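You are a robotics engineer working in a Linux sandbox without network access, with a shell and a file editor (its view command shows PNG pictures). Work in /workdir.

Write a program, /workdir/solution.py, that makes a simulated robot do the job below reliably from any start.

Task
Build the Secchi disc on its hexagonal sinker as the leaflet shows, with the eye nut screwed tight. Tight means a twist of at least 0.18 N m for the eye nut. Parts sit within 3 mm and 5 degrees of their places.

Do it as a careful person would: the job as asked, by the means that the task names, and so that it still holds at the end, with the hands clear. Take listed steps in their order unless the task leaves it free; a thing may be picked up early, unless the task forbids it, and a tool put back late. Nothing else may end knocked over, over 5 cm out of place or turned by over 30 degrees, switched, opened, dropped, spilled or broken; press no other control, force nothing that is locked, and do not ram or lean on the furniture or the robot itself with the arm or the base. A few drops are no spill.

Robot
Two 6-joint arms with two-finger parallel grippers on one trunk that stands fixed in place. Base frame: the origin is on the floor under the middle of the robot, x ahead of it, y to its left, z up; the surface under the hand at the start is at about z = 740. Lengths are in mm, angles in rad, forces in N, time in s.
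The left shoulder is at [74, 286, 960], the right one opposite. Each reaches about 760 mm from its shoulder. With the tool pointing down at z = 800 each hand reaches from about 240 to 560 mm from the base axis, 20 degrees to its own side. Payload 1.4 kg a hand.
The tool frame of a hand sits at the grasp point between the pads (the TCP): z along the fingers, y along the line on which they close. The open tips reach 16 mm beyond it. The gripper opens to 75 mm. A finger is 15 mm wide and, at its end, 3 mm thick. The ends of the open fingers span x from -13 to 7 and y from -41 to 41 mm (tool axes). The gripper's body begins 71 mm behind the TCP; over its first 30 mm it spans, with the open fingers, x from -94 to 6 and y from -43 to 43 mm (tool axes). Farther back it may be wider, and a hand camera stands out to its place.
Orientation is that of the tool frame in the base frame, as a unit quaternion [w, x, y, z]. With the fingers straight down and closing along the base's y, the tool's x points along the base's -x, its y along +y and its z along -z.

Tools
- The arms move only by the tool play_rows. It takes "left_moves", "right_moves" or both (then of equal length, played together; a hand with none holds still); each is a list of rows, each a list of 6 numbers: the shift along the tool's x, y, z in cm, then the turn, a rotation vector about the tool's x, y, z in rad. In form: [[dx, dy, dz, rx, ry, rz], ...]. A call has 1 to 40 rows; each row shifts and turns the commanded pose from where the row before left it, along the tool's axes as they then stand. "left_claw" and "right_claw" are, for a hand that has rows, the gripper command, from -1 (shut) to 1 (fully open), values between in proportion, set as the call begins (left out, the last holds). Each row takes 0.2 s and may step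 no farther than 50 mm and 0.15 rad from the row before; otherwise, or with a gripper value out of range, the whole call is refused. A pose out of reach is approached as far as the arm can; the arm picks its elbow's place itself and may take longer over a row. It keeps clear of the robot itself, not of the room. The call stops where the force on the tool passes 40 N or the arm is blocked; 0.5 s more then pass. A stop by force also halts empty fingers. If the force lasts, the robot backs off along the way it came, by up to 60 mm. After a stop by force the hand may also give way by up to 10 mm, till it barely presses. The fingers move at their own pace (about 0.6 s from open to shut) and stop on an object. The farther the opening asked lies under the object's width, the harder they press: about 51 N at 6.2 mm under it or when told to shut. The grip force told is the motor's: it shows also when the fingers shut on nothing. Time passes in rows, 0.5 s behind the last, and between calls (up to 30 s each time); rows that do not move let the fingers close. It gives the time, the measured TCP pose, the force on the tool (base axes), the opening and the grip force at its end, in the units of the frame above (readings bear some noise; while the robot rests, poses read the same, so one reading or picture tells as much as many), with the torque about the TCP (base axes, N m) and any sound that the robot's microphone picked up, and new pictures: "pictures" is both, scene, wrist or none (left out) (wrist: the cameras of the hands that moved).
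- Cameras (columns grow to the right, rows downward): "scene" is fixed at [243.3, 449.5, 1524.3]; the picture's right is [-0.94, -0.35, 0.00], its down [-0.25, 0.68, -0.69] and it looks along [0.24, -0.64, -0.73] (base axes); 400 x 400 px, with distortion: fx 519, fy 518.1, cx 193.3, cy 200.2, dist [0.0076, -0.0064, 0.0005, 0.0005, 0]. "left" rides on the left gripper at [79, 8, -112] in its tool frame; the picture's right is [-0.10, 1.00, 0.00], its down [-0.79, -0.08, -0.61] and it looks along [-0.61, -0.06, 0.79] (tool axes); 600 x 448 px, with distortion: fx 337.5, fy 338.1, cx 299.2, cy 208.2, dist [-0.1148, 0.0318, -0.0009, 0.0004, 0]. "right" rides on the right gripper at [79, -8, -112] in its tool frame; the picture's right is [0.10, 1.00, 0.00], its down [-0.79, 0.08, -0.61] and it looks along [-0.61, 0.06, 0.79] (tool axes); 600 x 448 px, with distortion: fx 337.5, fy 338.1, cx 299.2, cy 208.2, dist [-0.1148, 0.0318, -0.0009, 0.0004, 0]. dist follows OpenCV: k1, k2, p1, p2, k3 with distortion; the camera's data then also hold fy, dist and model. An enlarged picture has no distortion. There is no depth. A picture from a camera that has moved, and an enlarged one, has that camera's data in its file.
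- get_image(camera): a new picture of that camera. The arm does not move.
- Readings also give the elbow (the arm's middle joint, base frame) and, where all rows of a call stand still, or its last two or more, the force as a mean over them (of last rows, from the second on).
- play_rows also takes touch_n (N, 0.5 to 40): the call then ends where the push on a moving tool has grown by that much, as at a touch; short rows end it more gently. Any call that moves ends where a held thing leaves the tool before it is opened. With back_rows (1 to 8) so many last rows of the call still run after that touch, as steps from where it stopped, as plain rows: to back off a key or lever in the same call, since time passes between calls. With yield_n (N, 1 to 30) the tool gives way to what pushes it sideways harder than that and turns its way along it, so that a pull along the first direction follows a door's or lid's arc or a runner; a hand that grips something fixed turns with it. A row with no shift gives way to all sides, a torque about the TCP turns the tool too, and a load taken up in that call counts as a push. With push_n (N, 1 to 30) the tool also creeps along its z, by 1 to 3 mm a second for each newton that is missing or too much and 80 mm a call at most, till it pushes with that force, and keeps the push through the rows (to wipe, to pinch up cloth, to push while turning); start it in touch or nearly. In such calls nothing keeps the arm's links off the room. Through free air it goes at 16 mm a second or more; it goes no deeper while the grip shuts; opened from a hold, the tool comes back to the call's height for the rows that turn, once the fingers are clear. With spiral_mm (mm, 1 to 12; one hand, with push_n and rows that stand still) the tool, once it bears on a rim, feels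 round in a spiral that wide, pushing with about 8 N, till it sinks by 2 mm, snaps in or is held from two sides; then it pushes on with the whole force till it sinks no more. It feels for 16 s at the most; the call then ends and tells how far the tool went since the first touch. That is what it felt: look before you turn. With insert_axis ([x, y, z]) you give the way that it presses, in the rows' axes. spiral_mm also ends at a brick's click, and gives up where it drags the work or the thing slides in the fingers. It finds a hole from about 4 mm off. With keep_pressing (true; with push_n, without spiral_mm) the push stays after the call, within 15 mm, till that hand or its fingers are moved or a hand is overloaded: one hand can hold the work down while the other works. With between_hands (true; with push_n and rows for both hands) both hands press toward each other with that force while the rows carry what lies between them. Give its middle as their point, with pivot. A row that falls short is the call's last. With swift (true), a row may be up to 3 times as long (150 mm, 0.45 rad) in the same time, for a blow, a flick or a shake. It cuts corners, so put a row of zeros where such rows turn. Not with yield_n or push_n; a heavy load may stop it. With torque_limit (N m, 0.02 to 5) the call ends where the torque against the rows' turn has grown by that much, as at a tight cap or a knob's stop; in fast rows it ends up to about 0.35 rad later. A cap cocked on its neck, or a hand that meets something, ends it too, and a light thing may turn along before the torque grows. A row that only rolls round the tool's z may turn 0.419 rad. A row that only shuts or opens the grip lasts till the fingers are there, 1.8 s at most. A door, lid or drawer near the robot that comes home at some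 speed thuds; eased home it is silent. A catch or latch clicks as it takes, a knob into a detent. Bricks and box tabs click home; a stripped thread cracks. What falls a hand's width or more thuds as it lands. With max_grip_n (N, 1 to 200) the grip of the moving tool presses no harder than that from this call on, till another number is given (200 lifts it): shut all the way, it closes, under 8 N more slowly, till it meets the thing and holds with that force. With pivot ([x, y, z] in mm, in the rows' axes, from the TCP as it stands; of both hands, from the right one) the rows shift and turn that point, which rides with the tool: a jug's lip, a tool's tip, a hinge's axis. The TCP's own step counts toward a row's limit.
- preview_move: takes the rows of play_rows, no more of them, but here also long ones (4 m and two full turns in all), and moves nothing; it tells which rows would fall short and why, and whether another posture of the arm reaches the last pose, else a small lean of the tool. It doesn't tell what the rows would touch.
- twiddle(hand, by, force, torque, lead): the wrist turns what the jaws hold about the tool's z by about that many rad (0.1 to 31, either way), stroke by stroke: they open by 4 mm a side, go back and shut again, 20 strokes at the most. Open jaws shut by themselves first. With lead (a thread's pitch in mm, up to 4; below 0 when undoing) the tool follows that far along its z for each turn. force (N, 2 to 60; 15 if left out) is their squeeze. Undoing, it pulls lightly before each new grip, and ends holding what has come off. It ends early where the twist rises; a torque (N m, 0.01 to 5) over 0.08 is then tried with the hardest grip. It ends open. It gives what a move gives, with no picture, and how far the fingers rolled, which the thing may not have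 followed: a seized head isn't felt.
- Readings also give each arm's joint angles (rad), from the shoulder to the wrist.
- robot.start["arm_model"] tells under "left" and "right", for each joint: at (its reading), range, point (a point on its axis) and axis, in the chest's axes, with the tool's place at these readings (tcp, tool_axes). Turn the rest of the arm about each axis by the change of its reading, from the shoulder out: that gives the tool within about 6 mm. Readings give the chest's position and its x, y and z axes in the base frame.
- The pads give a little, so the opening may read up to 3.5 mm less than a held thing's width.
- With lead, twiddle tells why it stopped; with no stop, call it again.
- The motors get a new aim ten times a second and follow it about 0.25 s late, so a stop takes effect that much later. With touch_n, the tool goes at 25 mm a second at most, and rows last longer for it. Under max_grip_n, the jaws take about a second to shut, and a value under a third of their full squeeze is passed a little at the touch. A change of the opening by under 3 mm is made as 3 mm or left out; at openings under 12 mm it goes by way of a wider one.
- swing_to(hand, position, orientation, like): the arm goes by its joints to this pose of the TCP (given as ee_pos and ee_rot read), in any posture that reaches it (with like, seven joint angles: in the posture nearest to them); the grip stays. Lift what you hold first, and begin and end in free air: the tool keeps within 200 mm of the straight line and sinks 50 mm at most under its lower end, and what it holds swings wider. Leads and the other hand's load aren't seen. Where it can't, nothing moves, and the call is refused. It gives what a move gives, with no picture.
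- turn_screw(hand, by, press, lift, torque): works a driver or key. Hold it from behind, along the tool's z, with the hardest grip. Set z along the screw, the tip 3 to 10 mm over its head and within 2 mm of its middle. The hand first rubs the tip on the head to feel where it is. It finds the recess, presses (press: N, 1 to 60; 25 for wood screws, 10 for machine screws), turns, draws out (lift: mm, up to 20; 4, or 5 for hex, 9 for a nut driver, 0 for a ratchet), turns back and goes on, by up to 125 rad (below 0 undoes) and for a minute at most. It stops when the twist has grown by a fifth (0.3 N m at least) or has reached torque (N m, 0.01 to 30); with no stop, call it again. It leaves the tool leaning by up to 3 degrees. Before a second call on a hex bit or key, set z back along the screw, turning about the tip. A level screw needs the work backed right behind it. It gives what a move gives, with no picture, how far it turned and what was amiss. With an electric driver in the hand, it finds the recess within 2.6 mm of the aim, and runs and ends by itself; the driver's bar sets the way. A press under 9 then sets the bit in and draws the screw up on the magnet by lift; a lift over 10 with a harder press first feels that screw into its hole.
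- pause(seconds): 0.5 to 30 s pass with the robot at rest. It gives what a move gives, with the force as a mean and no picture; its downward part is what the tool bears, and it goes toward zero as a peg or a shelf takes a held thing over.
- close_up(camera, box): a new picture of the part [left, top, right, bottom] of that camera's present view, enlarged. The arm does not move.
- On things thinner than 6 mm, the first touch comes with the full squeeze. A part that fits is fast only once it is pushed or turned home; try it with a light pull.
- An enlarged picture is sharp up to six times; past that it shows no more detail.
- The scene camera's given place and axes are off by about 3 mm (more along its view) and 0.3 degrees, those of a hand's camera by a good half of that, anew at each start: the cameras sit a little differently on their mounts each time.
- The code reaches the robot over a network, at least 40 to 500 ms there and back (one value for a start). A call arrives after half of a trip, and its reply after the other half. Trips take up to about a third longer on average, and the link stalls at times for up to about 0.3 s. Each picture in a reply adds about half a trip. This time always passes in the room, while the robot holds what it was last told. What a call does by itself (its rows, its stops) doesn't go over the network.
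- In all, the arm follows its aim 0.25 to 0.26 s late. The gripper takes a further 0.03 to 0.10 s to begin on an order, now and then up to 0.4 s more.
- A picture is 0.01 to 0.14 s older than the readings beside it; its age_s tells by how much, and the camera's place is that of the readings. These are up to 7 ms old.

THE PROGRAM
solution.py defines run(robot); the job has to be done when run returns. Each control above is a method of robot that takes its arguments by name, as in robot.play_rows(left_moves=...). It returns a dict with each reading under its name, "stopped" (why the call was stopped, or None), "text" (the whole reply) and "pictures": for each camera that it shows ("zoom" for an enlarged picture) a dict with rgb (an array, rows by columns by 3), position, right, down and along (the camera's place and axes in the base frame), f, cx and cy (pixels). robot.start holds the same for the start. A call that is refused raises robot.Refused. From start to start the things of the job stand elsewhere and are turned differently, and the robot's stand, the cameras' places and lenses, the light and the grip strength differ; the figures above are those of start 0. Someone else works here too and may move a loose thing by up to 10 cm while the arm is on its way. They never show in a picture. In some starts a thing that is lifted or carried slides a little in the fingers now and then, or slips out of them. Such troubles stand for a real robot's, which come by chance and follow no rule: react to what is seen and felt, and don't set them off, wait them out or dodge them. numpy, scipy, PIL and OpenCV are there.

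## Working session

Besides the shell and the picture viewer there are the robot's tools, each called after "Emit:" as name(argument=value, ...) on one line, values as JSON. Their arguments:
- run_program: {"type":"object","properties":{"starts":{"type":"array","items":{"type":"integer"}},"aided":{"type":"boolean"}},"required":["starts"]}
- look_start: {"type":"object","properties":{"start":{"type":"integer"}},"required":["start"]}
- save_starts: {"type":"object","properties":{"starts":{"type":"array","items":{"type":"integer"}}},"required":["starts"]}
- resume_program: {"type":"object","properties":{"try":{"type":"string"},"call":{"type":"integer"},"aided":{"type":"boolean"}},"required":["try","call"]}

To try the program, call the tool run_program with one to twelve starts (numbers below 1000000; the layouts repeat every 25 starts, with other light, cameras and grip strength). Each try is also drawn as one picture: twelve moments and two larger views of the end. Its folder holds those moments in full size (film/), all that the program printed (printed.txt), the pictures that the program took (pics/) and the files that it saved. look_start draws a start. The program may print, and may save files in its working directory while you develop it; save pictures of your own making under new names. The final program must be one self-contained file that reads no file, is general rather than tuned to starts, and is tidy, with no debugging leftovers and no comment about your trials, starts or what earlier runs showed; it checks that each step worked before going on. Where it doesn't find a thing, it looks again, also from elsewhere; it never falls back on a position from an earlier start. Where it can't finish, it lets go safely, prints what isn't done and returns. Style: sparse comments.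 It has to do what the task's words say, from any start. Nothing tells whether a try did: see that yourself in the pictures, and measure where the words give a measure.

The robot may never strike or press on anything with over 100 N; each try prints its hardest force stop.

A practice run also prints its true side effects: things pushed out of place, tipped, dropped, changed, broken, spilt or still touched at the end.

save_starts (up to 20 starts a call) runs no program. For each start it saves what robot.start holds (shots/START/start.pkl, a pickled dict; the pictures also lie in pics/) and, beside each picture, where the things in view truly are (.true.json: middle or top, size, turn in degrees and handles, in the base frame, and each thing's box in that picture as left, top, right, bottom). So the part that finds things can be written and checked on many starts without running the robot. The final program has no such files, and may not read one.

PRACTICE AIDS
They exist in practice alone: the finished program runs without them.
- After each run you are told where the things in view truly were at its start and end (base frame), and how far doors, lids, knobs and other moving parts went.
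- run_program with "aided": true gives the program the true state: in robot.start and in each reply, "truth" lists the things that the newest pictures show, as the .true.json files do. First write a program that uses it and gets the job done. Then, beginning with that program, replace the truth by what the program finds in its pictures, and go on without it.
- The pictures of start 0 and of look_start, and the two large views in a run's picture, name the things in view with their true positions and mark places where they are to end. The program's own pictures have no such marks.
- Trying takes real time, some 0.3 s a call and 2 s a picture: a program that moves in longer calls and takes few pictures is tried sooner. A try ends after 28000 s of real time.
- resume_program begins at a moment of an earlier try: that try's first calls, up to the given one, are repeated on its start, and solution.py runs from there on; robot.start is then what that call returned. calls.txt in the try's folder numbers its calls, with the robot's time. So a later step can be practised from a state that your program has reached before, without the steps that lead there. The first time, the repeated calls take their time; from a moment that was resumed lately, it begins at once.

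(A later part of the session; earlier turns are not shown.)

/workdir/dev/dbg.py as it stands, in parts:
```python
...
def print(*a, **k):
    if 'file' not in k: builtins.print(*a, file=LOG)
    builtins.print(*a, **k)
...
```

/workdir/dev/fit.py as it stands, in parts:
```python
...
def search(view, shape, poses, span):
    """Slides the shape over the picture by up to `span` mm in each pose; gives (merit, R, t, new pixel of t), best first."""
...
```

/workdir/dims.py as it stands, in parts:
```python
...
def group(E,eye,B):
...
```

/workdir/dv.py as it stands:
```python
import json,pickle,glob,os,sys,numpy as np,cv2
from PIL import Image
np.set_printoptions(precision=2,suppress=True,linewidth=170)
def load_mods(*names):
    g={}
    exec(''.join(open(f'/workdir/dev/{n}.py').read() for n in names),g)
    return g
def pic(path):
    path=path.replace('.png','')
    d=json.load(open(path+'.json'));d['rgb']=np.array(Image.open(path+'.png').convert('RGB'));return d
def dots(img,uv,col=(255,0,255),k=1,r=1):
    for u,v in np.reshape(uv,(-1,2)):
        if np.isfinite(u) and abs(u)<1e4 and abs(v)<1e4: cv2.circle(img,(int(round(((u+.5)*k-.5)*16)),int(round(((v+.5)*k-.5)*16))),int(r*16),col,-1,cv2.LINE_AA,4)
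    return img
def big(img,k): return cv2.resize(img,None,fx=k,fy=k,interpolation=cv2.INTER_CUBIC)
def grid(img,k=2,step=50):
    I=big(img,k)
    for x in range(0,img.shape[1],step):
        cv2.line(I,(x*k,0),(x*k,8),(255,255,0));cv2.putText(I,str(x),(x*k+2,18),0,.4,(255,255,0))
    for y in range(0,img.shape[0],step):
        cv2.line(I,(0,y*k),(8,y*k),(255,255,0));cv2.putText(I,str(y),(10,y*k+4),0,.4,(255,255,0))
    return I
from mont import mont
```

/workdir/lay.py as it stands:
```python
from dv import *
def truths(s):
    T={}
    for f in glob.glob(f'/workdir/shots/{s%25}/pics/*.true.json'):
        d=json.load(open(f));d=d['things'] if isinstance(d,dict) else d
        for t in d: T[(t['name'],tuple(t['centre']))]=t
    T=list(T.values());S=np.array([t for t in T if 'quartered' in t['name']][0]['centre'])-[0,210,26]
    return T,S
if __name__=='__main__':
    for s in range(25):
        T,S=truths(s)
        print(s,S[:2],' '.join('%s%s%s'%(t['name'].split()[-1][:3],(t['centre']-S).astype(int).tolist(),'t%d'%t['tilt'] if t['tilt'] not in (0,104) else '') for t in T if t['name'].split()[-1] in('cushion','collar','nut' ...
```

```bash
cd /workdir && cat dev/fit.py dev/dbg.py dev/cam.py; cat fake.py
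```

```text
# An edge model is an array of rows: point, tangent, inward direction, colour that grows inward.
PLAIN = np.zeros(3)
GREEN = np.array([-0.9, 0.8, 0.1])
RED = np.array([0.8, -0.6, -0.2])
YELLOW = np.array([0.55, 0.25, -0.8])
DARK = np.array([-0.33, -0.33, -0.33])


def edge_rows(P, T, inward=PLAIN, cue=PLAIN):
    return np.concatenate([np.broadcast_to(a, P.shape) for a in (P, T, inward, cue)], 1)


def line(a, b, n, inward=PLAIN, cue=PLAIN):
    a, b = np.asarray(a, float), np.asarray(b, float)
    return edge_rows(a + np.linspace(0.08, 0.92, n)[:, None] * (b - a), unit(b - a), inward, cue)


def compass(n):
    a = (np.arange(n) + 0.5) * 2 * np.pi / n
    return np.stack([np.cos(a), np.sin(a), 0 * a], 1)


def cylinder(eye, r, z0, z1, n, cue=PLAIN, creases=True):
    """The outline of an upright cylinder, and the near half of the rim that faces the eye."""
    e = compass(n)
    near = e @ eye > r
    out = []
    for z, facing, inward in ((z1, eye[2] > z1, -UP), (z0, eye[2] < z0, UP)):
        P, T = r * e + z * UP, np.cross(UP, e)
        out.append(edge_rows(P, T, -e if facing else inward, cue)[near != facing])
        if facing and creases:
            out.append(edge_rows(P, T)[near])
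    d = np.hypot(eye[0], eye[1])
    for s in (-1, 1) if d > r else ():
        side = rz(s * np.arccos(r / d)) @ [eye[0] / d, eye[1] / d, 0]
        out.append(line(r * side + z0 * UP, r * side + z1 * UP, max(2, min(n, int(n * (z1 - z0) / r / 6))), -side, cue))
    return np.concatenate(out)


def prism(eye, r, z0, z1, foot):
    """The edges of a hexagonal prism with two corners on the x axis."""
    V = [rz(i * np.pi / 3) @ [r, 0, 0] for i in range(7)]
    facing = [(V[i] + V[i + 1]) @ (eye - V[i]) > 0 for i in range(6)]
    out = []
    for i in range(6):
        if facing[i] or not foot:
            out.append(line(V[i] + z1 * UP, V[i + 1] + z1 * UP, 10))
        if facing[i] or facing[i - 1]:
            out.append(line(V[i] + z0 * UP, V[i] + z1 * UP, 5))
        if facing[i] and foot:
            out.append(line(V[i] + z0 * UP, V[i + 1] + z0 * UP, 10, UP, -GREEN))
    return np.concatenate(out)


def moved(E, R, t):
    return np.concatenate([E[:, :3] @ R.T + t, E[:, 3:6] @ R.T, E[:, 6:9] @ R.T, E[:, 9:]], 1)


def lengths(view, E):
    """How much of each edge's length is left when the camera sees it aslant."""
    sight = E[:, :3] - view.t
    return np.linalg.norm(np.cross(E[:, 3:6], sight), axis=1) / np.linalg.norm(sight, axis=1)


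def edge_profiles(view, E, steps):
    """Pixels, normals and edge strengths along the normals, for edges given in the base frame."""
    uv = view.project(E[:, :3])
    along = view.project(E[:, :3] + 0.1 * E[:, 3:6]) - uv
    along /= np.maximum(np.linalg.norm(along, axis=1), 1e-9)[:, None]
    normal = along[:, ::-1] * [1, -1]
    inward = view.project(E[:, :3] + 0.1 * E[:, 6:9]) - uv
    normal[(normal * inward).sum(1) < 0] *= -1
    at = uv[:, None] + np.r_[steps[0] - 1, steps[0] - 0.5, steps, steps[-1] + 0.5, steps[-1] + 1][:, None] * normal[:, None]
    colour = sum(sample(view.smooth, at + k * along[:, None]) for k in (-1.5, 0, 1.5)) / 3
    change, mean = (colour[:, 4:] - colour[:, :-4]) / 2, (colour[:, 4:] + colour[:, :-4]) / 2
    plain = np.linalg.norm(change, axis=2) / 1.7
    growth = change / (mean + 20)
    tint = 1.9 * np.einsum('nkc,nc->nk', growth, E[:, 9:]) / (np.linalg.norm(growth, axis=2) + 1e-6)
    return uv, normal, plain * np.where(E[:, 9:].any(1)[:, None], np.clip(tint, 0, 1.5), 1)


def find_edges(view, E, reach):
    """The best edge pixel within reach of each model point, its normal and a weight."""
    steps = np.arange(-reach - 1, reach + 1.1, 0.5)
    uv, normal, s = edge_profiles(view, E, steps)
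    peak = np.zeros(s.shape, bool)
    peak[:, 1:-1] = (s[:, 1:-1] >= s[:, :-2]) & (s[:, 1:-1] > s[:, 2:])
    merit = peak * s / (s + 8) * np.exp(-0.5 * (steps / (0.8 * reach)) ** 2)
    n, k = np.arange(len(s)), np.clip(merit.argmax(1), 1, len(steps) - 2)
    a, b, c = s[n, k - 1], s[n, k], s[n, k + 1]
    offset = steps[k] + np.clip(0.25 * (a - c) / np.minimum(a - 2 * b + c, -1e-6), -0.5, 0.5)
    return uv + offset[:, None] * normal, normal, np.clip((b * peak[n, k] - 1.5) / 4, 0, 1)


class Fit:
    """Fits a rigid shape to the edges in some views.

    x is the turn about the origin and the shift from the first guess (R, t), with prior covariance `cov`;
    `reaches` are the search distances in mm. `support` is the share of the model that lies on edges, and `evidence`
    the length that does, less the length that doesn't.
    """

    def __init__(self, views, shape, R, t, cov, reaches, start=None):
        cov = np.diag(np.square(cov)) if np.ndim(cov) == 1 else cov
        prior = np.linalg.inv(cov)
        self.x = np.zeros(6) if start is None else np.array(start, float)
        self.cov, self.support, self.count = cov, 0.0, 0
        for reach in reaches:
            self.R, self.t = rot(self.x[:3]) @ R, t + self.x[3:]
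            found = [self.match(v, shape, reach) for v in views]
            found = [f for f in found if f is not None]
            if not found:
                self.support, self.count = 0.0, 0
                break
            r, J, weight, spread, fine, length = (np.concatenate(k) for k in zip(*found))
            dx = np.zeros(6)
            for c in (2.5, 1.8, 1.3, 1, 1):
                w = weight / (1 + ((r + J @ dx) / (c * spread)) ** 2) ** 2 / (1.5 * spread) ** 2
                H = J.T @ (J * w[:, None]) + prior
                dx = -np.linalg.solve(H, J.T @ (w * r) + prior @ self.x)
            self.x = self.x + dx
            self.cov, self.count = np.linalg.inv(H), length.sum()
            self.support = float(length @ (weight * (np.abs(r + J @ dx) < fine)) / self.count)
        self.R, self.t, self.evidence = rot(self.x[:3]) @ R, t + self.x[3:], (2 * self.support - 1) * self.count

    def match(self, view, shape, reach):
        E = moved(shape((view.t - self.t) @ self.R), self.R, self.t)
        E = E[view.sees(E[:, :3])]
        if len(E) < 4:
            return None
        P = E[:, :3]
        scale = view.f[0] / np.median((P - view.t) @ view.R[:, 2])
        pixels = float(np.clip(np.rint(reach * scale), 2, 45))
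        seen, normal, weight = find_edges(view, E, pixels)
        uv = view.project(P)
        grad = np.stack([((view.project(P + 0.01 * e) - uv) * normal).sum(1) / 0.01 for e in np.eye(3)], 1)
        J = np.concatenate([np.cross(P - self.t, grad), grad], 1)
        spread, fine = np.full(len(P), max(0.6, pixels / 4)), np.full(len(P), max(0.9, 0.35 * scale))
        return ((uv - seen) * normal).sum(1), J, weight, spread, fine, lengths(view, E)


def search(view, shape, poses, span):
    """Slides the shape over the picture by up to `span` mm in each pose; gives (merit, R, t, new pixel of t), best first."""
    k = min(1.0, min(1.3, 27 / span) / view.scale(poses[0][1]))
    small = cv2.resize(view.smooth, None, fx=k, fy=k, interpolation=cv2.INTER_AREA)
    gx, gy = (cv2.Sobel(small, cv2.CV_32F, *d) / 8 for d in ((1, 0), (0, 1)))
    field = (np.square(gx + 1j * gy).sum(2) / ((gx * gx + gy * gy).sum(2) + 40))
    field = cv2.GaussianBlur(np.dstack([field.real, field.imag]).astype(np.float32), (0, 0), 1.0)
    n = int(np.ceil(span * k * view.scale(poses[0][1]) / 1.5))
    shifts = 1.5 * np.mgrid[-n:n + 1, -n:n + 1].reshape(2, -1).T
    out = []
    for R, t in poses:
        E = moved(shape((view.t - t) @ R), R, t)
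        E = E[view.sees(E[:, :3])]
        if len(E) > 12:
            uv = view.project(E[:, :3])
            along = (view.project(E[:, :3] + 0.1 * E[:, 3:6]) - uv) @ [1, 1j]
            across = -np.square(along / np.maximum(np.abs(along), 1e-9))
            seen, length = sample(field, (uv + 0.5) * k - 0.5 + shifts[:, None]), lengths(view, E)
            merit = (seen[..., 0] * across.real + seen[..., 1] * across.imag) @ length
            out.append((merit.max(), R, t, view.project(t) + shifts[merit.argmax()] / k))
    return sorted(out, key=lambda item: -item[0])


def hunt(view, shape, poses, span, cov, place=None, best=None):
    """Fits the shape from the likeliest poses, then from turns of the best fit for as long as that helps.

    `place` gives the point on a pixel's ray at which a pose starts; without it, the pose keeps its distance.
    """
    for again in range(4):
        known = best
        for _, R, t, uv in search(view, shape, poses, span)[:6]:
            t = place(R, t, uv) if place else view.t + view.rays(uv) * ((t - view.t) @ view.R[:, 2])
            fit = Fit([view], shape, R, t, cov, np.geomspace(max(3, span / 6), 0.5, 7))
            if best is None or fit.evidence > best.evidence + 3:
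                best = fit
        if best is None or not 0.3 < best.support < 0.85 or (again and best is known):
            break
        poses, span = [(rot(v) @ best.R, best.t) for v in 0.2 * np.mgrid[-1:2, -1:2, -2:3].reshape(3, -1).T], 7
    return best


import pickle, time, base64
np.set_printoptions(precision=2, suppress=True, linewidth=200)
LAST = {'n': 0, 'pics': 0, 'keep': [], 'ck': {}, 'calls': []}
RESUME = None
LIMIT = 100000
import io, builtins
LOG = io.StringIO()
def print(*a, **k):
    if 'file' not in k: builtins.print(*a, file=LOG)
    builtins.print(*a, **k)
def log(*a):
    print('[%d]' % LAST['n'], *a, flush=True, file=LOG)
def tr(part, t):
    if 'board' not in LAST: return None
    b = LAST['board']; R = rz(np.radians(b['yaw'] + 90)); S = np.r_[b['centre'][:2], 748] - R @ [0, 50, 0]
    T = [t for t in LAST['T'] if (part.name if part.name != 'disc' else 'quartered') in t['name']]
    if not T or t is None: return None
    k = min(T, key=lambda k: np.linalg.norm((k['centre'] - S) @ R - t))
    return (k['centre'] - S) @ R, k['yaw'], k['tilt']
def truly(job, part, fit=None):
    fit = fit or part
    k = tr(part, fit.t)
    if k is None: return 'true ?' if 'board' in LAST else ''
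    c = fit.t - fit.R[:, 2] * {'eye nut': 6.5, 'disc': 3.0}.get(part.name, 0)
    return 'ERR %s yaw %s tilt %s' % (np.round(c - k[0], 1), k[1], k[2])
def keep(tag, view, part, fit, arm=None):
    LAST['keep'].append(dict(tag=tag, n=LAST['n'], pic=LAST['pics'], R=view.R, t=view.t, hidden=cv2.imencode('.png', view.hidden)[1].tobytes(), name=part and part.name,
        pR=part and part.R, pt=part and part.t, fR=fit.R, ft=fit.t, support=fit.support, true=part and tr(part, fit.t), arm=arm and (arm.p, arm.R, arm.gap),
        bench=bench_state(LAST['job'].bench)))
def bench_state(b):
    return [(p.pose, p.hand and p.hand.name, p.t is not None and (p.R, p.t), getattr(p, 'steady', False)) for p in b.parts], [b.parts.index(p) for p in b.stack]
def checkpoint(job):
    LAST['ck'][LAST['n']] = pickle.dumps((bench_state(job.bench), [(a.error, a.cov, a.q, a.play, a.mount, a.aim, {k: v for k, v in a.lens.__dict__.items() if k not in ('rgb', 'smooth', 'hidden')}) for a in job.arms], job.arm and job.arm.name, LAST['n']))
    log('STEP', [p.name for p in job.bench.stack], 'board', LAST.get('board', {}).get('centre'), LAST.get('board', {}).get('yaw'), 'cpu %.0f' % time.process_time())
def resume(job):
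    LAST['job'] = job
    if RESUME is None: return False
    (parts, stack), arms, name, LAST['n'] = pickle.loads(base64.b64decode(RESUME))
    by = {a.name: a for a in job.arms}
    for p, (pose, hand, _, steady) in zip(job.bench.parts, parts): p.pose, p.hand, p.steady = pose, by.get(hand), steady
    job.bench.stack = [job.bench.parts[i] for i in stack]
    for a, (a.error, a.cov, a.q, a.play, a.mount, a.aim, lens) in zip(job.arms, arms):
        a.lens = View.__new__(View); a.lens.__dict__.update(lens); a.correct(a.error)
    job.arm, job.board_found = by.get(name), True
    return True
class Spy:
    def __init__(self, robot):
        self.__dict__['r'] = robot
        self.note(robot.start)
    def note(self, r):
        T = r.get('truth')
        if isinstance(T, dict):
            T = T.get('things', sum([v['things'] if isinstance(v, dict) else v for v in T.values()], []))
        if T:
            LAST['T'] = T
            for t in T:
                if 'work board' in t['name']: LAST['board'] = t
        LAST['pics'] += len(r.get('pictures') or {})
        if r.get('sound'): log('SOUND', r['sound'])
        if r.get('stopped'): log('STOPPED', r['stopped'])
    def __getattr__(self, k):
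        f = getattr(self.r, k)
        if not callable(f) or k == 'Refused': return f
        def g(**kw):
            if LAST['n'] > LIMIT: raise SystemExit
            r = f(**kw); LAST['n'] += 1; self.note(r); return r
        return g
_run = run
def run(robot):
    if RESUME is not None:
        blank = dict(rgb=np.zeros((8, 8, 3), np.uint8), right=[1, 0, 0], down=[0, 1, 0], along=[0, 0, 1], position=[0, 0, 0], f=1, cx=0, cy=0)
        robot.start['pictures'] = dict(left=blank, right=blank); Arm.find_mount = lambda *a: None
    try:
        _run(Spy(robot))
    finally:
        open('log.txt', 'w').write(LOG.getvalue())
        pickle.dump(LAST['keep'], open('keep.pkl', 'wb')); pickle.dump(LAST['ck'], open('ck.pkl', 'wb'))


def camera_axes(pic):
    u, _, vt = np.linalg.svd(np.array([pic['right'], pic['down'], pic['along']], float).T)
    return u @ vt


class View:
    """A picture with its camera; the columns of R are the camera's right, down and along."""

    def __init__(self, pic):
        self.rgb = np.ascontiguousarray(pic['rgb'])
        self.h, self.w = self.rgb.shape[:2]
        self.R, self.t = camera_axes(pic), np.array(pic['position'], float)
        self.f = np.array([pic['f'], pic.get('fy', pic['f'])], float)
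        self.c = np.array([pic['cx'], pic['cy']], float)
        self.dist = np.array(pic.get('dist', np.zeros(5)), float)
        self.smooth = cv2.GaussianBlur(self.rgb.astype(np.float32), (0, 0), 0.8)
        self.hidden = np.zeros((self.h, self.w), np.uint8)

    def pixels(self, C):
        """Pixels of points given in the camera's axes."""
        z = np.maximum(C[..., 2], 1.0)
        x, y = C[..., 0] / z, C[..., 1] / z
        k1, k2, p1, p2, _ = self.dist
        r2 = np.minimum(x * x + y * y, 2.0)
        g = 1 + k1 * r2 + k2 * r2 * r2
        xd = x * g + 2 * p1 * x * y + p2 * (r2 + 2 * x * x)
        yd = y * g + p1 * (r2 + 2 * y * y) + 2 * p2 * x * y
        return np.stack([xd, yd], -1) * self.f + self.c

    def project(self, X):
        return self.pixels((np.asarray(X, float) - self.t) @ self.R)

    def rays(self, uv):
        uv = np.asarray(uv, float)
        ones = np.ones_like(uv[..., :1])
        xy = (uv - self.c) / self.f
        for _ in range(8 if self.dist.any() else 0):
            xy = xy + (uv - self.pixels(np.concatenate([xy, ones], -1))) / self.f
        return np.concatenate([xy, ones], -1) @ self.R.T

    def on_level(self, uv, z):
        d = self.rays(uv)
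        return self.t + d * ((z - self.t[2]) / np.minimum(d[..., 2:], -1e-6))

    def sees(self, X, margin=3):
        """Which points lie in the picture, clear of what is marked as hidden."""
        C = (np.asarray(X, float) - self.t) @ self.R
        u, v = np.moveaxis(np.rint(np.clip(self.pixels(C), -1e4, 1e4)).astype(int), -1, 0)
        ok = (C[..., 2] > 20) & (u >= margin) & (u < self.w - margin) & (v >= margin) & (v < self.h - margin)
        return ok & (self.hidden[np.clip(v, 0, self.h - 1), np.clip(u, 0, self.w - 1)] == 0)

    def hide(self, X, grow=0, mask=None, value=1):
        """Marks the convex hull of these points as hidden, or paints it into another mask."""
        X, mask = np.asarray(X, float), self.hidden if mask is None else mask
        X = X[(X - self.t) @ self.R[:, 2] > 10]
        if len(X) > 2:
            hull = cv2.convexHull(np.rint(np.clip(self.project(X), -2e4, 2e4)).astype(np.int32))
            cv2.fillConvexPoly(mask, hull, value)
            if grow:
                cv2.polylines(mask, [hull], True, value, 2 * grow)

    def scale(self, X):
        """Pixels to a millimetre at this point."""
        return self.f[0] / max((X - self.t) @ self.R[:, 2], 20.0)


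def sample(image, uv):
    """Bilinear values of an image at an (n, m, 2) array of pixels."""
    uv = uv.astype(np.float32)
    return cv2.remap(image, uv[..., 0], uv[..., 1], cv2.INTER_LINEAR, borderMode=cv2.BORDER_REPLICATE)
# planner/logic test with a perfect fake robot, no pictures.  fake.py [-v] [-j seed] layouts
import sys,time,types,traceback
from lay import *
g=load_mods('kin','cam','fit','shapes','parts','arm','bench','plan','job');globals().update(g)
V='-v' in sys.argv; JIT='-j' in sys.argv; OUT=[]
def lg(*a):
    if V and a[0] not in('down','turn','stroke','miss'): print('   ',*a)
    if a[0]=='grasp': lg.g='%s:%s m%.0f h%.1f l%.2f g%d'%(a[1][:3],a[2][0],a[3],a[5],a[6],a[7])
    if a[0]=='gap': OUT.append(lg.g)
    if a[0]=='aside': OUT.append('>%d,%d t%.0f'%(*a[2][:2],np.degrees(np.arccos(min(1,a[3][2])))))
    if a[0]=='sweep': OUT.append('sweep %s l%.2f %.0f'%(a[1][0],a[2][1],np.degrees(a[2][2]-a[2][3])))
    if a[0]=='travel' and a[3]<5: OUT.append('free%.0f'%a[3])
Arm.find_mount=lambda *a:0
g.update(log=lg,truly=lambda *a:'',keep=lambda *a:0,checkpoint=lambda *a:0,print=lambda *a:OUT.append('!! '+' '.join(map(str,a))) if 'is built' not in a[0] else 0)
class Fake:
    class Refused(Exception): pass
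    def __init__(s):
        s.st={h:[np.array([250,430.*k,980]),DOWN.copy(),75.] for h,k in(('left',1),('right',-1))};s.tw=0;s.n=0;s.start=s.reply()
    def reply(s):
        r={'stopped':None,"pictures":{"left":0,"right":0}}
        for h,(p,R,gap) in s.st.items():
            x,y,z,w=Rot.from_matrix(R).as_quat();q,sp=inverse(1 if h=='left' else -1,p,R)
            if sp<0 or (q<Q_LOW).any() or (q>Q_HIGH).any(): OUT.append('REACH')
            r.update({h+'_ee_pos':p,h+'_ee_rot':[w,x,y,z],h+'_joint angles':np.insert(q,2,0),h+'_finger_gap':gap,h+'_force':[0,0,0],h+'_ft_torque':[0,0,s.tw],h+'_gripper_force':0})
        return r
    def play_rows(s,**k):
        s.n+=1
        for h,st in s.st.items():
            for row in k.get(h+'_moves',[]):
                assert np.linalg.norm(row[:3])<=5 and np.linalg.norm(row[3:])<=.15
                st[0]=st[0]+10*st[1]@row[:3];st[1]=st[1]@rot(row[3:])
            if h+'_claw' in k:
                c=(k[h+'_claw']+1)*37.5;B=s.job.bench
                if c==0:
                    if len(B.stack)==5: c=7;s.k=getattr(s,'k',0)+1;s.tw=.6*(B.nut.t[2]<106.1)
                    elif B.held: c=st[2]
                    else: c=s.g.width-1
                st[2]=c
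        return s.reply()
def one(n):
    T,S=truths(n);rb=Fake();OUT.clear();t0=time.time();rng=np.random.default_rng(n)
    class J(Job):
        def scan(s):
            for p in s.bench.loose():
                if p.t is None: p.put(*p.was)
        def measure(s,p): return True
        def approach(s,*a):
            a[0].was=a[0].pose;rb.g=Job.approach(s,*a);return rb.g
        def measure_held(s): pass
        def let_go(s):
            p=s.bench.held;Job.let_go(s)
            if p is s.bench.nut and p.stands() and np.linalg.norm(p.t[:2])>20: p.put(p.R,np.r_[p.t[:2],31+(TABLE if off_board(p.t)>0 else 0)])
    def res(job):
        rb.job=job;B=job.bench;B.calibrate=lambda *a:True;job.board_found=True
        for a in job.arms: a.look=lambda:None;a.correct(np.r_[a.error[:26],S[0],S[1],0])
        for t in T:
            c=t['centre']-S;R=np.eye(3)
            if 'nut' in t['name']: R=rz(np.radians(t['yaw']))@rx(np.radians(t['tilt']));B.nut.put(R,c+6.5*R[:,2])
            elif t['name'].split()[-1] in('cushion','collar'):
                if t['tilt']:
                    e=np.abs(c[:2]-BOARD_AT[:2])-BOARD_HALF;o=np.zeros(3);i=e.argmax();o[i]=np.sign((c-BOARD_AT)[i]);R=rot(np.cross(UP,o)*np.radians(t['tilt']))
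                (B.collar if 'collar' in t['name'] else next(k for k in B.cushions if k.t is None)).put(R,c)
        if JIT:
            for p in B.parts[1:]:
                for _ in range(50):
                    X=p.t+np.r_[rng.uniform(-70,70,2),0];X[2]=TABLE if off_board(X)>0 else 0
                    if B.room(X+10*UP,p)>p.size+8 and abs(off_board(X))>p.size and np.linalg.norm(X-STAND_AT)>124:
                        R,z=p.rests(np.r_[-50,0,X[2]])[rng.integers(36) if p is B.nut else 0];p.put(R,np.r_[X[:2],z]);break
        return True
    g['Job']=J;g['resume']=res
    try: run(rb)
    except Exception: OUT.append(traceback.format_exc())
    o=[k for i,k in enumerate(OUT) if i==0 or k!=OUT[i-1]]
    print(n,S[:2],rb.job.tight,'%.0fs'%(time.time()-t0),' | '.join(o),flush=True)
for n in [int(a) for a in sys.argv[1:] if a.isdigit()] or range(25): one(n)
```

```bash
cd /workdir && python3 - <<'E'
s=open('fake.py').read()
s=s.replace("Arm.find_mount=lambda *a:0","Arm.find_mount=lambda *a:True\nBL=dict(rgb=np.zeros((8,8,3),np.uint8),right=[1,0,0],down=[0,1,0],along=[0,0,1],position=[0,0,0],f=1,cx=0,cy=0)")
s=s.replace('''r={'stopped':None,"pictures":{"left":0,"right":0}}''','''r={'stopped':None,'text':'',"pictures":{"left":BL,"right":BL}}''')
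open('fake.py','w').write(s)
E
export OMP_NUM_THREADS=1; (timeout 550 python3 fake.py 0 1 2 3 4 5 6 7 8 9 10 11 12 > f1.txt 2>&1 &) ; timeout 550 python3 fake.py 13 14 15 16 17 18 19 20 21 22 23 24 > f2.txt 2>&1; sleep 20; cat f1.txt f2.txt | cut -c1-420
```

```text
0 [ 492. -120.] True 11s cus:r m41 h-0.1 l0.50 g48 | cus:r m42 h-0.0 l0.50 g48 | >-165,-30 t0 | dis:r m40 h-0.0 l0.75 g42 | cus:r m40 h0.2 l0.50 g48 | col:r m40 h-0.0 l0.50 g44 | eye:r m29 h-0.8 l0.63 g49 | >-190,-155 t18 | eye:r m38 h1.4 l0.50 g49 | sweep r l0.45 138
1 [492. -20.] True 12s cus:r m42 h-0.1 l0.50 g48 | eye:r m10 h-0.6 l0.50 g22 | >-190,44 t104 | dis:l m41 h0.1 l0.63 g42 | cus:r m41 h-0.1 l0.50 g48 | col:r m40 h0.1 l0.50 g44 | eye:r m25 h-0.1 l0.63 g49 | >-190,-105 t18 | eye:l m41 h-0.1 l0.63 g49 | sweep l l0.65 138
2 [492. -70.] True 10s cus:r m42 h-0.0 l0.50 g48 | cus:r m42 h-0.1 l0.50 g48 | >-40,-155 t0 | dis:l m40 h0.0 l0.75 g42 | cus:r m41 h-0.0 l0.50 g48 | col:r m40 h0.1 l0.50 g44 | eye:r m19 h-0.8 l0.75 g49 | >-65,-304 t16 | eye:r m38 h1.6 l0.50 g49 | sweep r l0.45 138
3 [492.  30.] True 12s cus:l m42 h0.0 l0.50 g48 | eye:r m12 h-0.0 l0.50 g22 | >-190,-130 t104 | dis:l m42 h-0.0 l0.50 g42 | cus:l m42 h-0.0 l0.50 g48 | col:r m39 h0.0 l0.63 g44 | eye:l m27 h0.2 l0.63 g49 | >-190,95 t18 | eye:r m41 h0.1 l0.63 g49 | sweep r l0.65 133
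4 [492. -20.] True 11s cus:r m41 h-0.1 l0.50 g48 | dis:l m41 h0.1 l0.63 g42 | cus:r m42 h-0.0 l0.50 g48 | col:r m37 h-1.7 l0.13 g44 | eye:r m6 h-1.1 l0.20 g22 | >-90,-304 t104 | eye:r m28 h-1.5 l0.75 g49 | >-90,-304 t11 | eye:r m38 h-1.4 l0.50 g49 | sweep r l0.45 138
5 [542.  30.] True 12s cus:l m27 h0.6 l0.63 g42 | cus:l m41 h0.2 l0.50 g48 | >-165,-79 t0 | dis:l m41 h-0.1 l0.63 g42 | cus:l m40 h-0.0 l0.63 g48 | col:r m33 h-1.6 l0.39 g44 | eye:r m11 h0.1 l0.63 g22 | >-15,-305 t104 | eye:r m23 h1.6 l0.75 g49 | >-40,-304 t11 | eye:r m36 h1.5 l0.75 g49 | sweep l l0.85 138
6 [ 542. -120.] True 12s cus:r m42 h-0.0 l0.50 g48 | col:r m39 h-0.3 l0.71 g44 | >-165,-55 t0 | eye:l m8 h0.1 l0.75 g22 | >-190,70 t104 | dis:r m36 h0.0 l0.75 g42 | cus:r m42 h-0.0 l0.50 g48 | col:r m41 h0.0 l0.50 g44 | eye:l m30 h-0.6 l0.75 g49 | >-190,70 t11 | eye:r m42 h-0.1 l0.50 g49 | sweep r l0.45 138
7 [492. -20.] True 12s cus:r m42 h0.0 l0.50 g48 | col:r m38 h0.5 l0.63 g44 | >-165,94 t0 | dis:l m41 h0.1 l0.63 g42 | cus:r m34 h-0.4 l0.84 g48 | col:r m41 h0.0 l0.50 g44 | eye:r m26 h1.1 l0.75 g49 | >-90,-304 t21 | eye:r m38 h-1.4 l0.50 g49 | sweep r l0.45 138
8 [ 492. -120.] True 9s cus:r m34 h0.7 l0.35 g48 | dis:r m40 h-0.0 l0.75 g42 | cus:r m37 h-0.9 l0.50 g48 | col:r m40 h0.1 l0.50 g44 | eye:r m29 h-0.6 l0.75 g49 | >-190,-205 t0 | eye:r m39 h1.0 l0.50 g49 | sweep r l0.45 138
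9 [542.  30.] True 12s cus:l m35 h-0.9 l0.63 g48 | col:l m28 h-0.8 l0.35 g44 | >-165,95 t0 | dis:l m41 h-0.1 l0.63 g42 | cus:r m30 h-1.1 l0.48 g48 | col:l m40 h-0.0 l0.63 g44 | eye:r m31 h1.1 l0.75 g49 | >-190,-130 t11 | eye:l m40 h-0.2 l0.63 g49 | sweep l l0.85 138
10 [492. -70.] True 12s cus:r m42 h0.0 l0.50 g48 | col:r m40 h0.0 l0.50 g44 | >-165,69 t0 | dis:l m40 h0.0 l0.75 g42 | cus:r m42 h-0.1 l0.50 g48 | col:r m41 h0.0 l0.50 g44 | eye:r m33 h0.5 l0.75 g49 | >-90,-304 t11 | eye:r m38 h-1.4 l0.50 g49 | sweep r l0.45 138
11 [492.  30.] True 12s cus:l m41 h-0.1 l0.50 g48 | cus:r m41 h0.1 l0.50 g48 | >-40,-155 t0 | dis:l m42 h-0.0 l0.50 g42 | cus:r m40 h-0.0 l0.63 g48 | col:r m36 h1.4 l0.81 g44 | eye:r m12 h-0.1 l0.50 g22 | >34,-280 t104 | eye:r m28 h-1.5 l0.75 g49 | >9,-304 t11 | eye:r m37 h1.5 l0.63 g49 | sweep r l0.65 133
12 [492.  80.] True 12s cus:r m29 h-1.4 l0.44 g48 | eye:l m12 h-0.1 l0.50 g22 | >-190,-54 t104 | dis:l m42 h0.0 l0.50 g42 | cus:l m40 h0.0 l0.75 g48 | col:l m40 h-0.0 l0.50 g44 | eye:l m30 h-0.9 l0.75 g49 | >-190,45 t11 | eye:r m40 h0.1 l0.75 g49 | sweep l l0.45 138
13 [ 492. -120.] True 11s cus:r m42 h0.1 l0.50 g48 | col:l m40 h-0.2 l0.50 g44 | >-165,70 t0 | dis:r m40 h-0.0 l0.75 g42 | cus:r m42 h-0.0 l0.50 g48 | col:r m40 h0.1 l0.50 g44 | eye:r m33 h-0.5 l0.75 g49 | >-15,-304 t11 | eye:r m38 h1.5 l0.50 g49 | sweep r l0.45 138
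14 [492. -20.] True 9s cus:r m41 h0.1 l0.50 g48 | dis:l m41 h0.1 l0.63 g42 | cus:r m42 h0.0 l0.50 g48 | col:r m40 h-0.1 l0.50 g44 | eye:r m34 h0.0 l0.75 g49 | >9,-304 t11 | eye:r m38 h1.5 l0.50 g49 | sweep r l0.45 138
15 [492. -70.] True 12s cus:r m42 h0.0 l0.50 g48 | cus:l m42 h0.0 l0.50 g48 | >-165,-54 t0 | dis:l m40 h0.0 l0.75 g42 | cus:r m41 h-0.0 l0.50 g48 | col:r m40 h0.1 l0.50 g44 | eye:r m11 h-0.5 l0.50 g22 | >-65,-304 t104 | eye:r m28 h-1.5 l0.75 g49 | >-90,-304 t11 | eye:r m38 h-1.4 l0.50 g49 | sweep r l0.45 138
16 [492. -20.] True 12s cus:r m42 h-0.0 l0.50 g48 | cus:r m41 h-0.1 l0.50 g48 | >-165,94 t0 | eye:r m29 h1.6 l0.75 g49 | >-190,-130 t11 | dis:l m41 h0.1 l0.63 g42 | cus:r m41 h0.0 l0.50 g48 | col:r m42 h-0.1 l0.50 g44 | eye:l m41 h-0.1 l0.63 g49 | sweep l l0.65 138
17 [492. -70.] True 12s cus:l m38 h-0.3 l0.63 g48 | dis:l m40 h0.0 l0.75 g42 | cus:r m38 h-0.8 l0.80 g48 | col:r m38 h-0.7 l0.50 g44 | eye:r m10 h0.6 l0.50 g49 | >-90,-304 t104 | eye:r m28 h-1.5 l0.75 g49 | >-90,-304 t11 | eye:r m38 h-1.4 l0.50 g49 | sweep r l0.45 138
18 [542. -70.] True 12s cus:r m41 h-0.1 l0.50 g48 | cus:r m40 h-0.4 l0.77 g48 | >-165,-55 t0 | col:r m40 h0.2 l0.50 g44 | >-40,-155 t0 | dis:l m36 h-0.2 l0.75 g42 | cus:r m41 h0.0 l0.50 g48 | col:r m40 h0.2 l0.50 g44 | eye:r m17 h0.8 l0.75 g49 | >-190,-205 t18 | eye:r m38 h1.2 l0.63 g49 | sweep r l0.55 133
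19 [492.  30.] True 11s cus:r m41 h0.0 l0.63 g48 | dis:l m42 h-0.0 l0.50 g42 | cus:r m41 h0.0 l0.63 g48 | col:r m34 h-1.6 l0.29 g44 | eye:r m12 h0.1 l0.50 g22 | >-90,-305 t104 | eye:r m28 h1.5 l0.75 g49 | >-90,-304 t11 | eye:r m37 h-1.4 l0.63 g49 | sweep r l0.65 133
20 [542.  30.] True 11s cus:r m40 h-0.1 l0.75 g48 | dis:l m41 h-0.1 l0.63 g42 | cus:r m38 h0.5 l0.75 g48 | col:l m30 h0.4 l0.84 g44 | eye:r m12 h-0.0 l0.50 g22 | >-15,-305 t104 | eye:r m28 h1.5 l0.75 g49 | >-40,-304 t11 | eye:r m36 h1.5 l0.75 g49 | sweep l l0.85 138
21 [492. -70.] True 13s cus:r m42 h-0.1 l0.50 g48 | col:l m40 h-0.0 l0.50 g44 | >-165,45 t0 | eye:l m34 h-0.2 l0.75 g49 | >-190,195 t11 | dis:l m40 h0.0 l0.75 g42 | cus:r m38 h-0.8 l0.79 g48 | col:r m40 h0.1 l0.50 g44 | eye:r m42 h0.1 l0.50 g49 | sweep r l0.45 138
22 [492.  80.] True 12s cus:l m40 h-0.5 l0.50 g48 | cus:l m42 h-0.0 l0.50 g48 | >-165,-29 t0 | dis:l m42 h0.0 l0.50 g42 | cus:l m41 h-0.0 l0.50 g48 | col:r m38 h-0.0 l0.75 g44 | eye:r m21 h1.5 l0.75 g49 | >-190,-205 t11 | eye:l m40 h-0.8 l0.50 g49 | sweep l l0.45 138
23 [592. -20.] True 10s cus:r m39 h-0.0 l0.75 g48 | eye:r m12 h-0.1 l0.50 g22 | >-190,-55 t104 | dis:l m32 h-0.3 l0.75 g42 | cus:r m39 h-0.1 l0.75 g48 | col:r m38 h0.0 l0.75 g44 | eye:l m32 h-0.1 l0.75 g49 | >-190,-54 t11 | eye:r m38 h-0.2 l0.75 g49 | sweep r l1.15 124
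24 [492. -20.] True 11s cus:r m42 h0.0 l0.50 g48 | eye:r m12 h-0.1 l0.50 g22 | >-190,-105 t104 | dis:l m41 h0.1 l0.63 g42 | cus:r m39 h1.0 l0.50 g48 | col:r m40 h-0.0 l0.50 g44 | eye:l m32 h0.1 l0.75 g49 | >-190,145 t11 | eye:r m42 h0.1 l0.50 g49 | sweep r l0.45 138
```

```bash
cd /workdir && cat dy.py; cat dev/exp.py; cat sm.sh; ls runs | tail -40; cat dev/shapes.py
```

```text
# disc yaw in the pictures taken between the strokes (raw camera poses)
from dv import *
g=load_mods('kin','cam','fit','shapes','parts','arm','bench');globals().update(g)
for r in sys.argv[1:]:
    F=sorted(glob.glob(f'runs/{r}/pics/*.png'),key=lambda f:int(os.path.basename(f).split('_')[0]))
    F=[f for f in F if 'zoom' not in f and 'scene' not in f][-9:-1]
    last=np.array(pic(F[-1])['position']);out=[];D=Disc();best=None
    for f in F:
        p=pic(f)
        if np.linalg.norm(np.array(p['position'])-last)>15: continue
        v=View(p);name='left' if 'left' in f else 'right';s=1 if name=='left' else -1
        C=np.array([[-0.1*s,1,0],[-0.79,-0.08*s,-0.61],[-0.61,-0.06*s,0.79]]).T;u,_,vt=np.linalg.svd(C);R=v.R@(u@vt).T;tcp=v.t-R@[79,8*s,-112]
        for h in hand_hulls(54): v.hide(h@R.T+tcp,4)
        if best is None:
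            c=tcp+R@FINGER_CORNER+[0,0,-44]
            fits=[Fit([v],D.edges,rz(a),c+d,[.08,.08,.15,10,10,10],(20,14,9,6,4,3,2,1)) for a in (0,np.pi/2) for d in np.mgrid[-8:9:8,-8:9:8,-8:9:8].reshape(3,-1).T]
            best=max(fits,key=lambda f:f.support)
        best=Fit([v],D.edges,best.R,best.t,[.03,.03,.15,4,4,4],(9,6,4,3,2,1))
        out.append('%s %.1f (%.2f)'%(os.path.basename(f)[:-4],np.degrees(yaw_of(best.R)),best.support))
    print(r,' | '.join(out))


def work(self, robot):
    import re
    out = []
    rng = np.random.default_rng(1)
    for arm in self.arms:
        arm.swing([inverse(arm.side, np.array([420., 300 * arm.side, 960]), tool_rot(0, 0.4))[0]], rest=2)
        for it in range(260):
            y, z, lean, h = arm.side * rng.uniform(-80, 430), rng.uniform(780, 1120), rng.uniform(0, 0.85), rng.uniform(-1.2, 1.2)
            R = tool_rot(np.arctan2(y - 300 * arm.side, 300) + h, lean)
            poses = [(np.array([x, y, z]) - R @ CAMERA_AT, R) for x in np.linspace(310, 110, 34)]
            qs = [inverse(arm.side, *k) for k in poses]
            if qs[0][1] < 10 or (np.minimum(qs[0][0] - Q_LOW, Q_HIGH - qs[0][0]) < 0.05).any() or poses[0][0][2] < 745:
                continue
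            q0 = inverse(arm.side, *arm.aim)[0]
            poses = [forward(arm.side, q0 + (qs[0][0] - q0) * k)[:2] for k in np.linspace(0, 1, 7)[1:-1]] + poses
            rows, (p0, R0) = [], arm.aim
            for p, R in poses:
                rows.append(np.r_[(p - p0) @ R0 / 10, rotvec(R0.T @ R)].tolist()); p0, R0 = p, R
            try:
                t = robot.preview_move(**{arm.name + '_moves': rows})['text']
            except robot.Refused as e:
                t = 'REF ' + str(e)
            out.append((arm.side, poses, t))
        arm.swing([arm.home], rest=2)
    pickle.dump(out, open('probe.pkl', 'wb'))
    print(len(out))
    raise SystemExit
Job.work = work
#!/bin/bash
# compact summary of a run's log
for r in "$@"; do echo "== $r"; grep -E 'Trying|STOPPED|SOUND|\] (try|aside|gone|STEP|sweep|lost|tight)|Not done|Secchi|Traceback|Error|hands are' $(ls runs/$r/log.txt runs/$r/printed.txt 2>/dev/null | head -1) | sed -E "s/ board .* cpu.*//; s/'//g; s/stopped in //; s/; the commanded.*//; s/ +/ /g; s/cushion, disc, cushion, collar/4/" | cut -c1-150 | head -${N:-45}; done
018_start125
019_start126
019_start130
019_start131
019_start133
019_start137
019_start148
020_start128
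020_start129
020_start136
020_start158
021_start128
022_start128
023_start100
024_start132
024_start142
024_start143
024_start144
024_start147
024_start151
024_start153
024_start154
024_start162
024_start173
025_start142
026_start142
027_start100
028_start200
028_start201
028_start202
028_start203
028_start204
028_start205
028_start206
028_start207
028_start208
028_start209
028_start210
028_start211
029_start203


# Places count from the foot of the sinker's socket, in the board's axes: x toward the leaflet, y toward the stand.
BOARD_TOP, TABLE, WALL_X = 748.0, -8.0, 250.0
LEAFLET_X, LEAFLET_HALF, LEAFLET_SLOPE = 120.0, 255.0, 0.48
BOARD_AT, BOARD_HALF = np.array([0.0, 50.0, 0.0]), np.array([105.0, 265.0])
STAND_AT, STAND_R, STAND_H, PIN_H = np.array([0.0, 210.0, 0.0]), 30.0, 16.0, 26.0
SOCKET_R, SOCKET_H, HEX_R, HEX_H, STUD_R, STUD_H = 39.3, 14.0, 28.9, 30.0, 3.9, 87.0
FINGER_BACK = np.array([(22.5, -47.0), (11.1, -20.0), (7.2, -10.0), (5.6, 0.0), (3.1, 13.7)])
FINGER_SLANT = np.array([(-46.1, -42.0), (-17.9, 0.0), (-5.9, 14.0)])
FINGER_CORNER, CAMERA_AT, GRIPPER_AT = np.array([[6.0, 0.0, 16.0], [79.0, 0.0, -112.0], [-44.0, 0.0, -75.0]])


def finger_edges(gap):
    out = []
    for s in (-1, 1):
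        back = [(6, s * (gap / 2 + y), z) for y, z in FINGER_BACK]
        slant = [(x, s * gap / 2, z) for x, z in FINGER_SLANT]
        out += [line(a, b, n, [0, -s, 0], DARK) for a, b, n in zip(back, back[1:], (12, 4, 5, 7))]
        out += [line(a, b, n, [0, s, 0], DARK) for a, b, n in zip(slant, slant[1:], (12, 7))]
        out.append(line((6, s * (gap / 2 + 1.8), 15.2), (6, s * (gap / 2 + 0.6), 15.2), 2, -UP, DARK))
    return np.concatenate(out)


def hand_hulls(gap):
    """Convex pieces that cover what a hand's camera sees of the hand, in tool axes."""
    hulls = [[(x, y, z) for x in (-94, 8) for y in (-64, 64) for z in (-60, -100)]]
    for s in (-1, 1):
        for part in (((6, 0, 16), (6, 3, 16), (-6, 0, 16), (-26, 0, -10), (6, 7.5, -10), (6, 0, -10)),
                     ((-26, 0, -10), (6, 7.5, -10), (6, 0, -10), (-70, 0, -70), (6, 26, -52), (6, 26, -70), (6, 0, -70))):
            hulls.append([(x, s * (gap / 2 + y), z) for x, y, z in part])
    return [np.array(h, float) for h in hulls]


@lru_cache(None)
def hand_balls(gap):
    """Rows of x, y, z and radius that outline the hand, in tool axes; the fingers' have no radius."""
    out = []
    for z in (16, 12, 8, 4, 0, -5, -10, -17, -25, -35, -47, -58):
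        thick, front = np.interp(z, *FINGER_BACK.T[::-1]), np.interp(z, *FINGER_SLANT.T[::-1])
        for x in np.linspace(front, 6, 5):
            out += [(x, s * (gap / 2 + y), z, 0) for s in (-1, 1) for y in (0, np.interp(x, (front, 6), (3, thick)))]
    out += [(x, y, -76, 14) for x in (-80, -56, -32, -8) for y in (-52, -26, 0, 26, 52)]
    out += [(x, 0, -110, 12) for x in (15, 32, 50)]
    return np.array(out + [(*CAMERA_AT, 28), (-44, 0, -130, 50), (-44, 0, -190, 60)], float)


def column_depth(P, r, z0, z1, flat=None):
    """Signed distance to an upright cylinder, or to a column whose sideways distance is `flat`."""
    a = np.hypot(P[..., 0], P[..., 1]) - r if flat is None else flat
    b = np.abs(P[..., 2] - (z0 + z1) / 2) - (z1 - z0) / 2
    return np.minimum(np.maximum(a, b), 0) + np.hypot(np.maximum(a, 0), np.maximum(b, 0))


def off_board(P):
    return (np.abs(P[..., :2] - BOARD_AT[:2]) - BOARD_HALF).max(-1)


def floor_depth(P):
    return np.minimum(P[..., 2] - TABLE, column_depth(P, 0, -50, 0, off_board(P)))


def backdrop_depth(P):
    leaflet = (LEAFLET_X + LEAFLET_SLOPE * (P[..., 2] - TABLE) - P[..., 0]) / np.hypot(1, LEAFLET_SLOPE)
    return np.minimum(np.maximum(leaflet, np.abs(P[..., 1]) - LEAFLET_HALF), WALL_X + 0.3 * P[..., 2] - P[..., 0])


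def stand_depth(P):
    return column_depth(P - STAND_AT, STAND_R, -20, STAND_H)


def fixture_depth(P):
    across = np.abs(P @ compass(6).T).max(-1)
    return np.min([column_depth(P, 0, -20, SOCKET_H, across - 0.866 * SOCKET_R),
                   column_depth(P, 0, 0, HEX_H, across - 0.866 * HEX_R), column_depth(P, STUD_R, 0, STUD_H),
                   stand_depth(P), column_depth(P - STAND_AT, 4, 0, PIN_H), backdrop_depth(P)], 0)


def unhidden(P, eye, depth):
    """Which points the eye sees past a body that lies close to them."""
    toward = (eye - P) / np.linalg.norm(eye - P, axis=1)[:, None]
    return depth(P[:, None] + np.arange(0, 46, 2.0)[:, None] * toward[:, None]).min(1) > -0.75


def drum(r, z0, z1, n=16):
    return np.concatenate([r * compass(n) + z * UP for z in (z0, z1)])


def board_edges(eye):
    V = [BOARD_AT + np.r_[BOARD_HALF * k, 0] for k in ((1, 1), (-1, 1), (-1, -1), (1, -1), (1, 1))]
    out = []
    for a, b in zip(V, V[1:]):
        inward = np.cross(UP, unit(b - a))
        shift = 0.45 * inward + (-6.8 if inward @ (eye - a) < 0 else -1.2) * UP
        out.append(line(a + shift, b + shift, int(np.linalg.norm(b - a) / 6), inward, GREEN))
    return np.concatenate(out)


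def stud_edges(eye, z0):
    side = unit(np.cross(UP, eye)) * STUD_R
    return np.concatenate([line(s * side + z0 * UP, s * side + (STUD_H - 2) * UP, 16) for s in (-1, 1)])


def sinker_edges(eye):
    return np.concatenate([prism(eye, SOCKET_R, 0, SOCKET_H, True), prism(eye, HEX_R, SOCKET_H, HEX_H - 0.7, False)])
```

```bash
cd /workdir && grep -hE '\] (spot|measure) eye nut' runs/02[0-4]_*/printed.txt | python3 -c "
import sys,re,numpy as np
good=[];bad=[]
for l in sys.stdin:
    m=re.search(r'(spot|measure) eye nut \(?([\d.]+),? (\d+)',l); e=re.search(r'ERR \[([^\]]+)\]',l)
    if not m or not e: continue
    err=np.linalg.norm([float(x) for x in e.group(1).split()])
    (good if err<5 else bad).append((m.group(1),float(m.group(2)),int(m.group(3)),round(err)))
print(len(good),len(bad))
print('bad',sorted(bad,key=lambda k:-k[1])[:40])
print('good low',sorted(good,key=lambda k:k[1])[:30])
"; cat nt2.py
```

```text
291 28
bad [('spot', 0.64, 81, 7), ('spot', 0.64, 48, 615), ('spot', 0.56, 90, 540), ('spot', 0.46, 63, 709), ('spot', 0.37, 109, 586), ('spot', 0.34, 97, 104), ('spot', 0.34, 109, 554), ('spot', 0.27, 86, 619), ('spot', 0.27, 95, 595), ('spot', 0.26, 90, 627), ('spot', 0.26, 44, 247), ('spot', 0.25, 94, 528), ('measure', 0.24, 60, 43), ('spot', 0.23, 96, 722), ('spot', 0.23, 101, 636), ('spot', 0.21, 96, 644), ('spot', 0.21, 58, 327), ('spot', 0.2, 68, 621), ('spot', 0.19, 70, 26), ('spot', 0.15, 102, 300), ('spot', 0.15, 88, 702), ('measure', 0.14, 83, 46), ('measure', 0.08, 108, 72), ('spot', 0.08, 93, 362), ('spot', 0.06, 38, 358), ('spot', 0.02, 45, 370), ('measure', 0.0, 81, 98), ('spot', 0.0, 0, 220)]
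good low [('spot', 0.38, 49, 4), ('measure', 0.49, 96, 2), ('spot', 0.55, 123, 1), ('spot', 0.55, 90, 2), ('measure', 0.59, 79, 2), ('measure', 0.62, 123, 2), ('spot', 0.63, 115, 1), ('measure', 0.65, 123, 2), ('spot', 0.66, 126, 1), ('spot', 0.66, 125, 1), ('spot', 0.66, 94, 1), ('measure', 0.69, 81, 5), ('measure', 0.69, 104, 1), ('spot', 0.7, 121, 2), ('measure', 0.7, 120, 1), ('spot', 0.7, 98, 2), ('spot', 0.7, 100, 2), ('spot', 0.7, 115, 1), ('measure', 0.7, 82, 1), ('measure', 0.71, 114, 1), ('spot', 0.71, 118, 1), ('measure', 0.71, 77, 2), ('measure', 0.71, 123, 2), ('spot', 0.71, 90, 1), ('spot', 0.72, 125, 1), ('measure', 0.72, 122, 2), ('spot', 0.72, 122, 1), ('spot', 0.72, 71, 0), ('measure', 0.72, 123, 2), ('measure', 0.73, 73, 3)]
# nut identification on raw zooms of a final-build run: nt2.py
from dv import *
g=load_mods('kin','cam','fit','shapes','parts','arm','bench');globals().update(g)
B=Bench();B.disc.lose();out=[]
for r,n in [(200,331),(200,339),(200,350),(200,360),(200,367),(201,331)]:
    v=View(pic(f'runs/028_start{r}/pics/{n}_zoom'));v.t=v.t-[492+100,0,748]
    best=None
    for dz in (-12,0,12):
        w=View(pic(f'runs/028_start{r}/pics/{n}_zoom'));w.t=v.t+[0,0,dz]
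        X=w.on_level([300,224],0)-8*UP
        f=B.identify(w,B.nut,X)
        if best is None or f.evidence>best[0].evidence: best=f,w
        print(r,n,dz,'%.2f %d'%(f.support,f.count),f.R[:,2],f.t[2].round(1),end=' | ')
    print();f,w=best
    E=moved(B.nut.edges((w.t-f.t)@f.R),f.R,f.t);seen,nrm,wt=find_edges(w,E,2);uv=w.project(E[:,:3]);ok=(wt>.5)&(np.linalg.norm(seen-uv,axis=1)<1.5)
    I=big(w.rgb[104:344,180:420],2);dots(I,uv[ok]-[180,104],(0,200,0),2,1.5);dots(I,uv[~ok]-[180,104],(255,0,0),2,1.5);out.append(I)
mont(out,'m.png',3)
```

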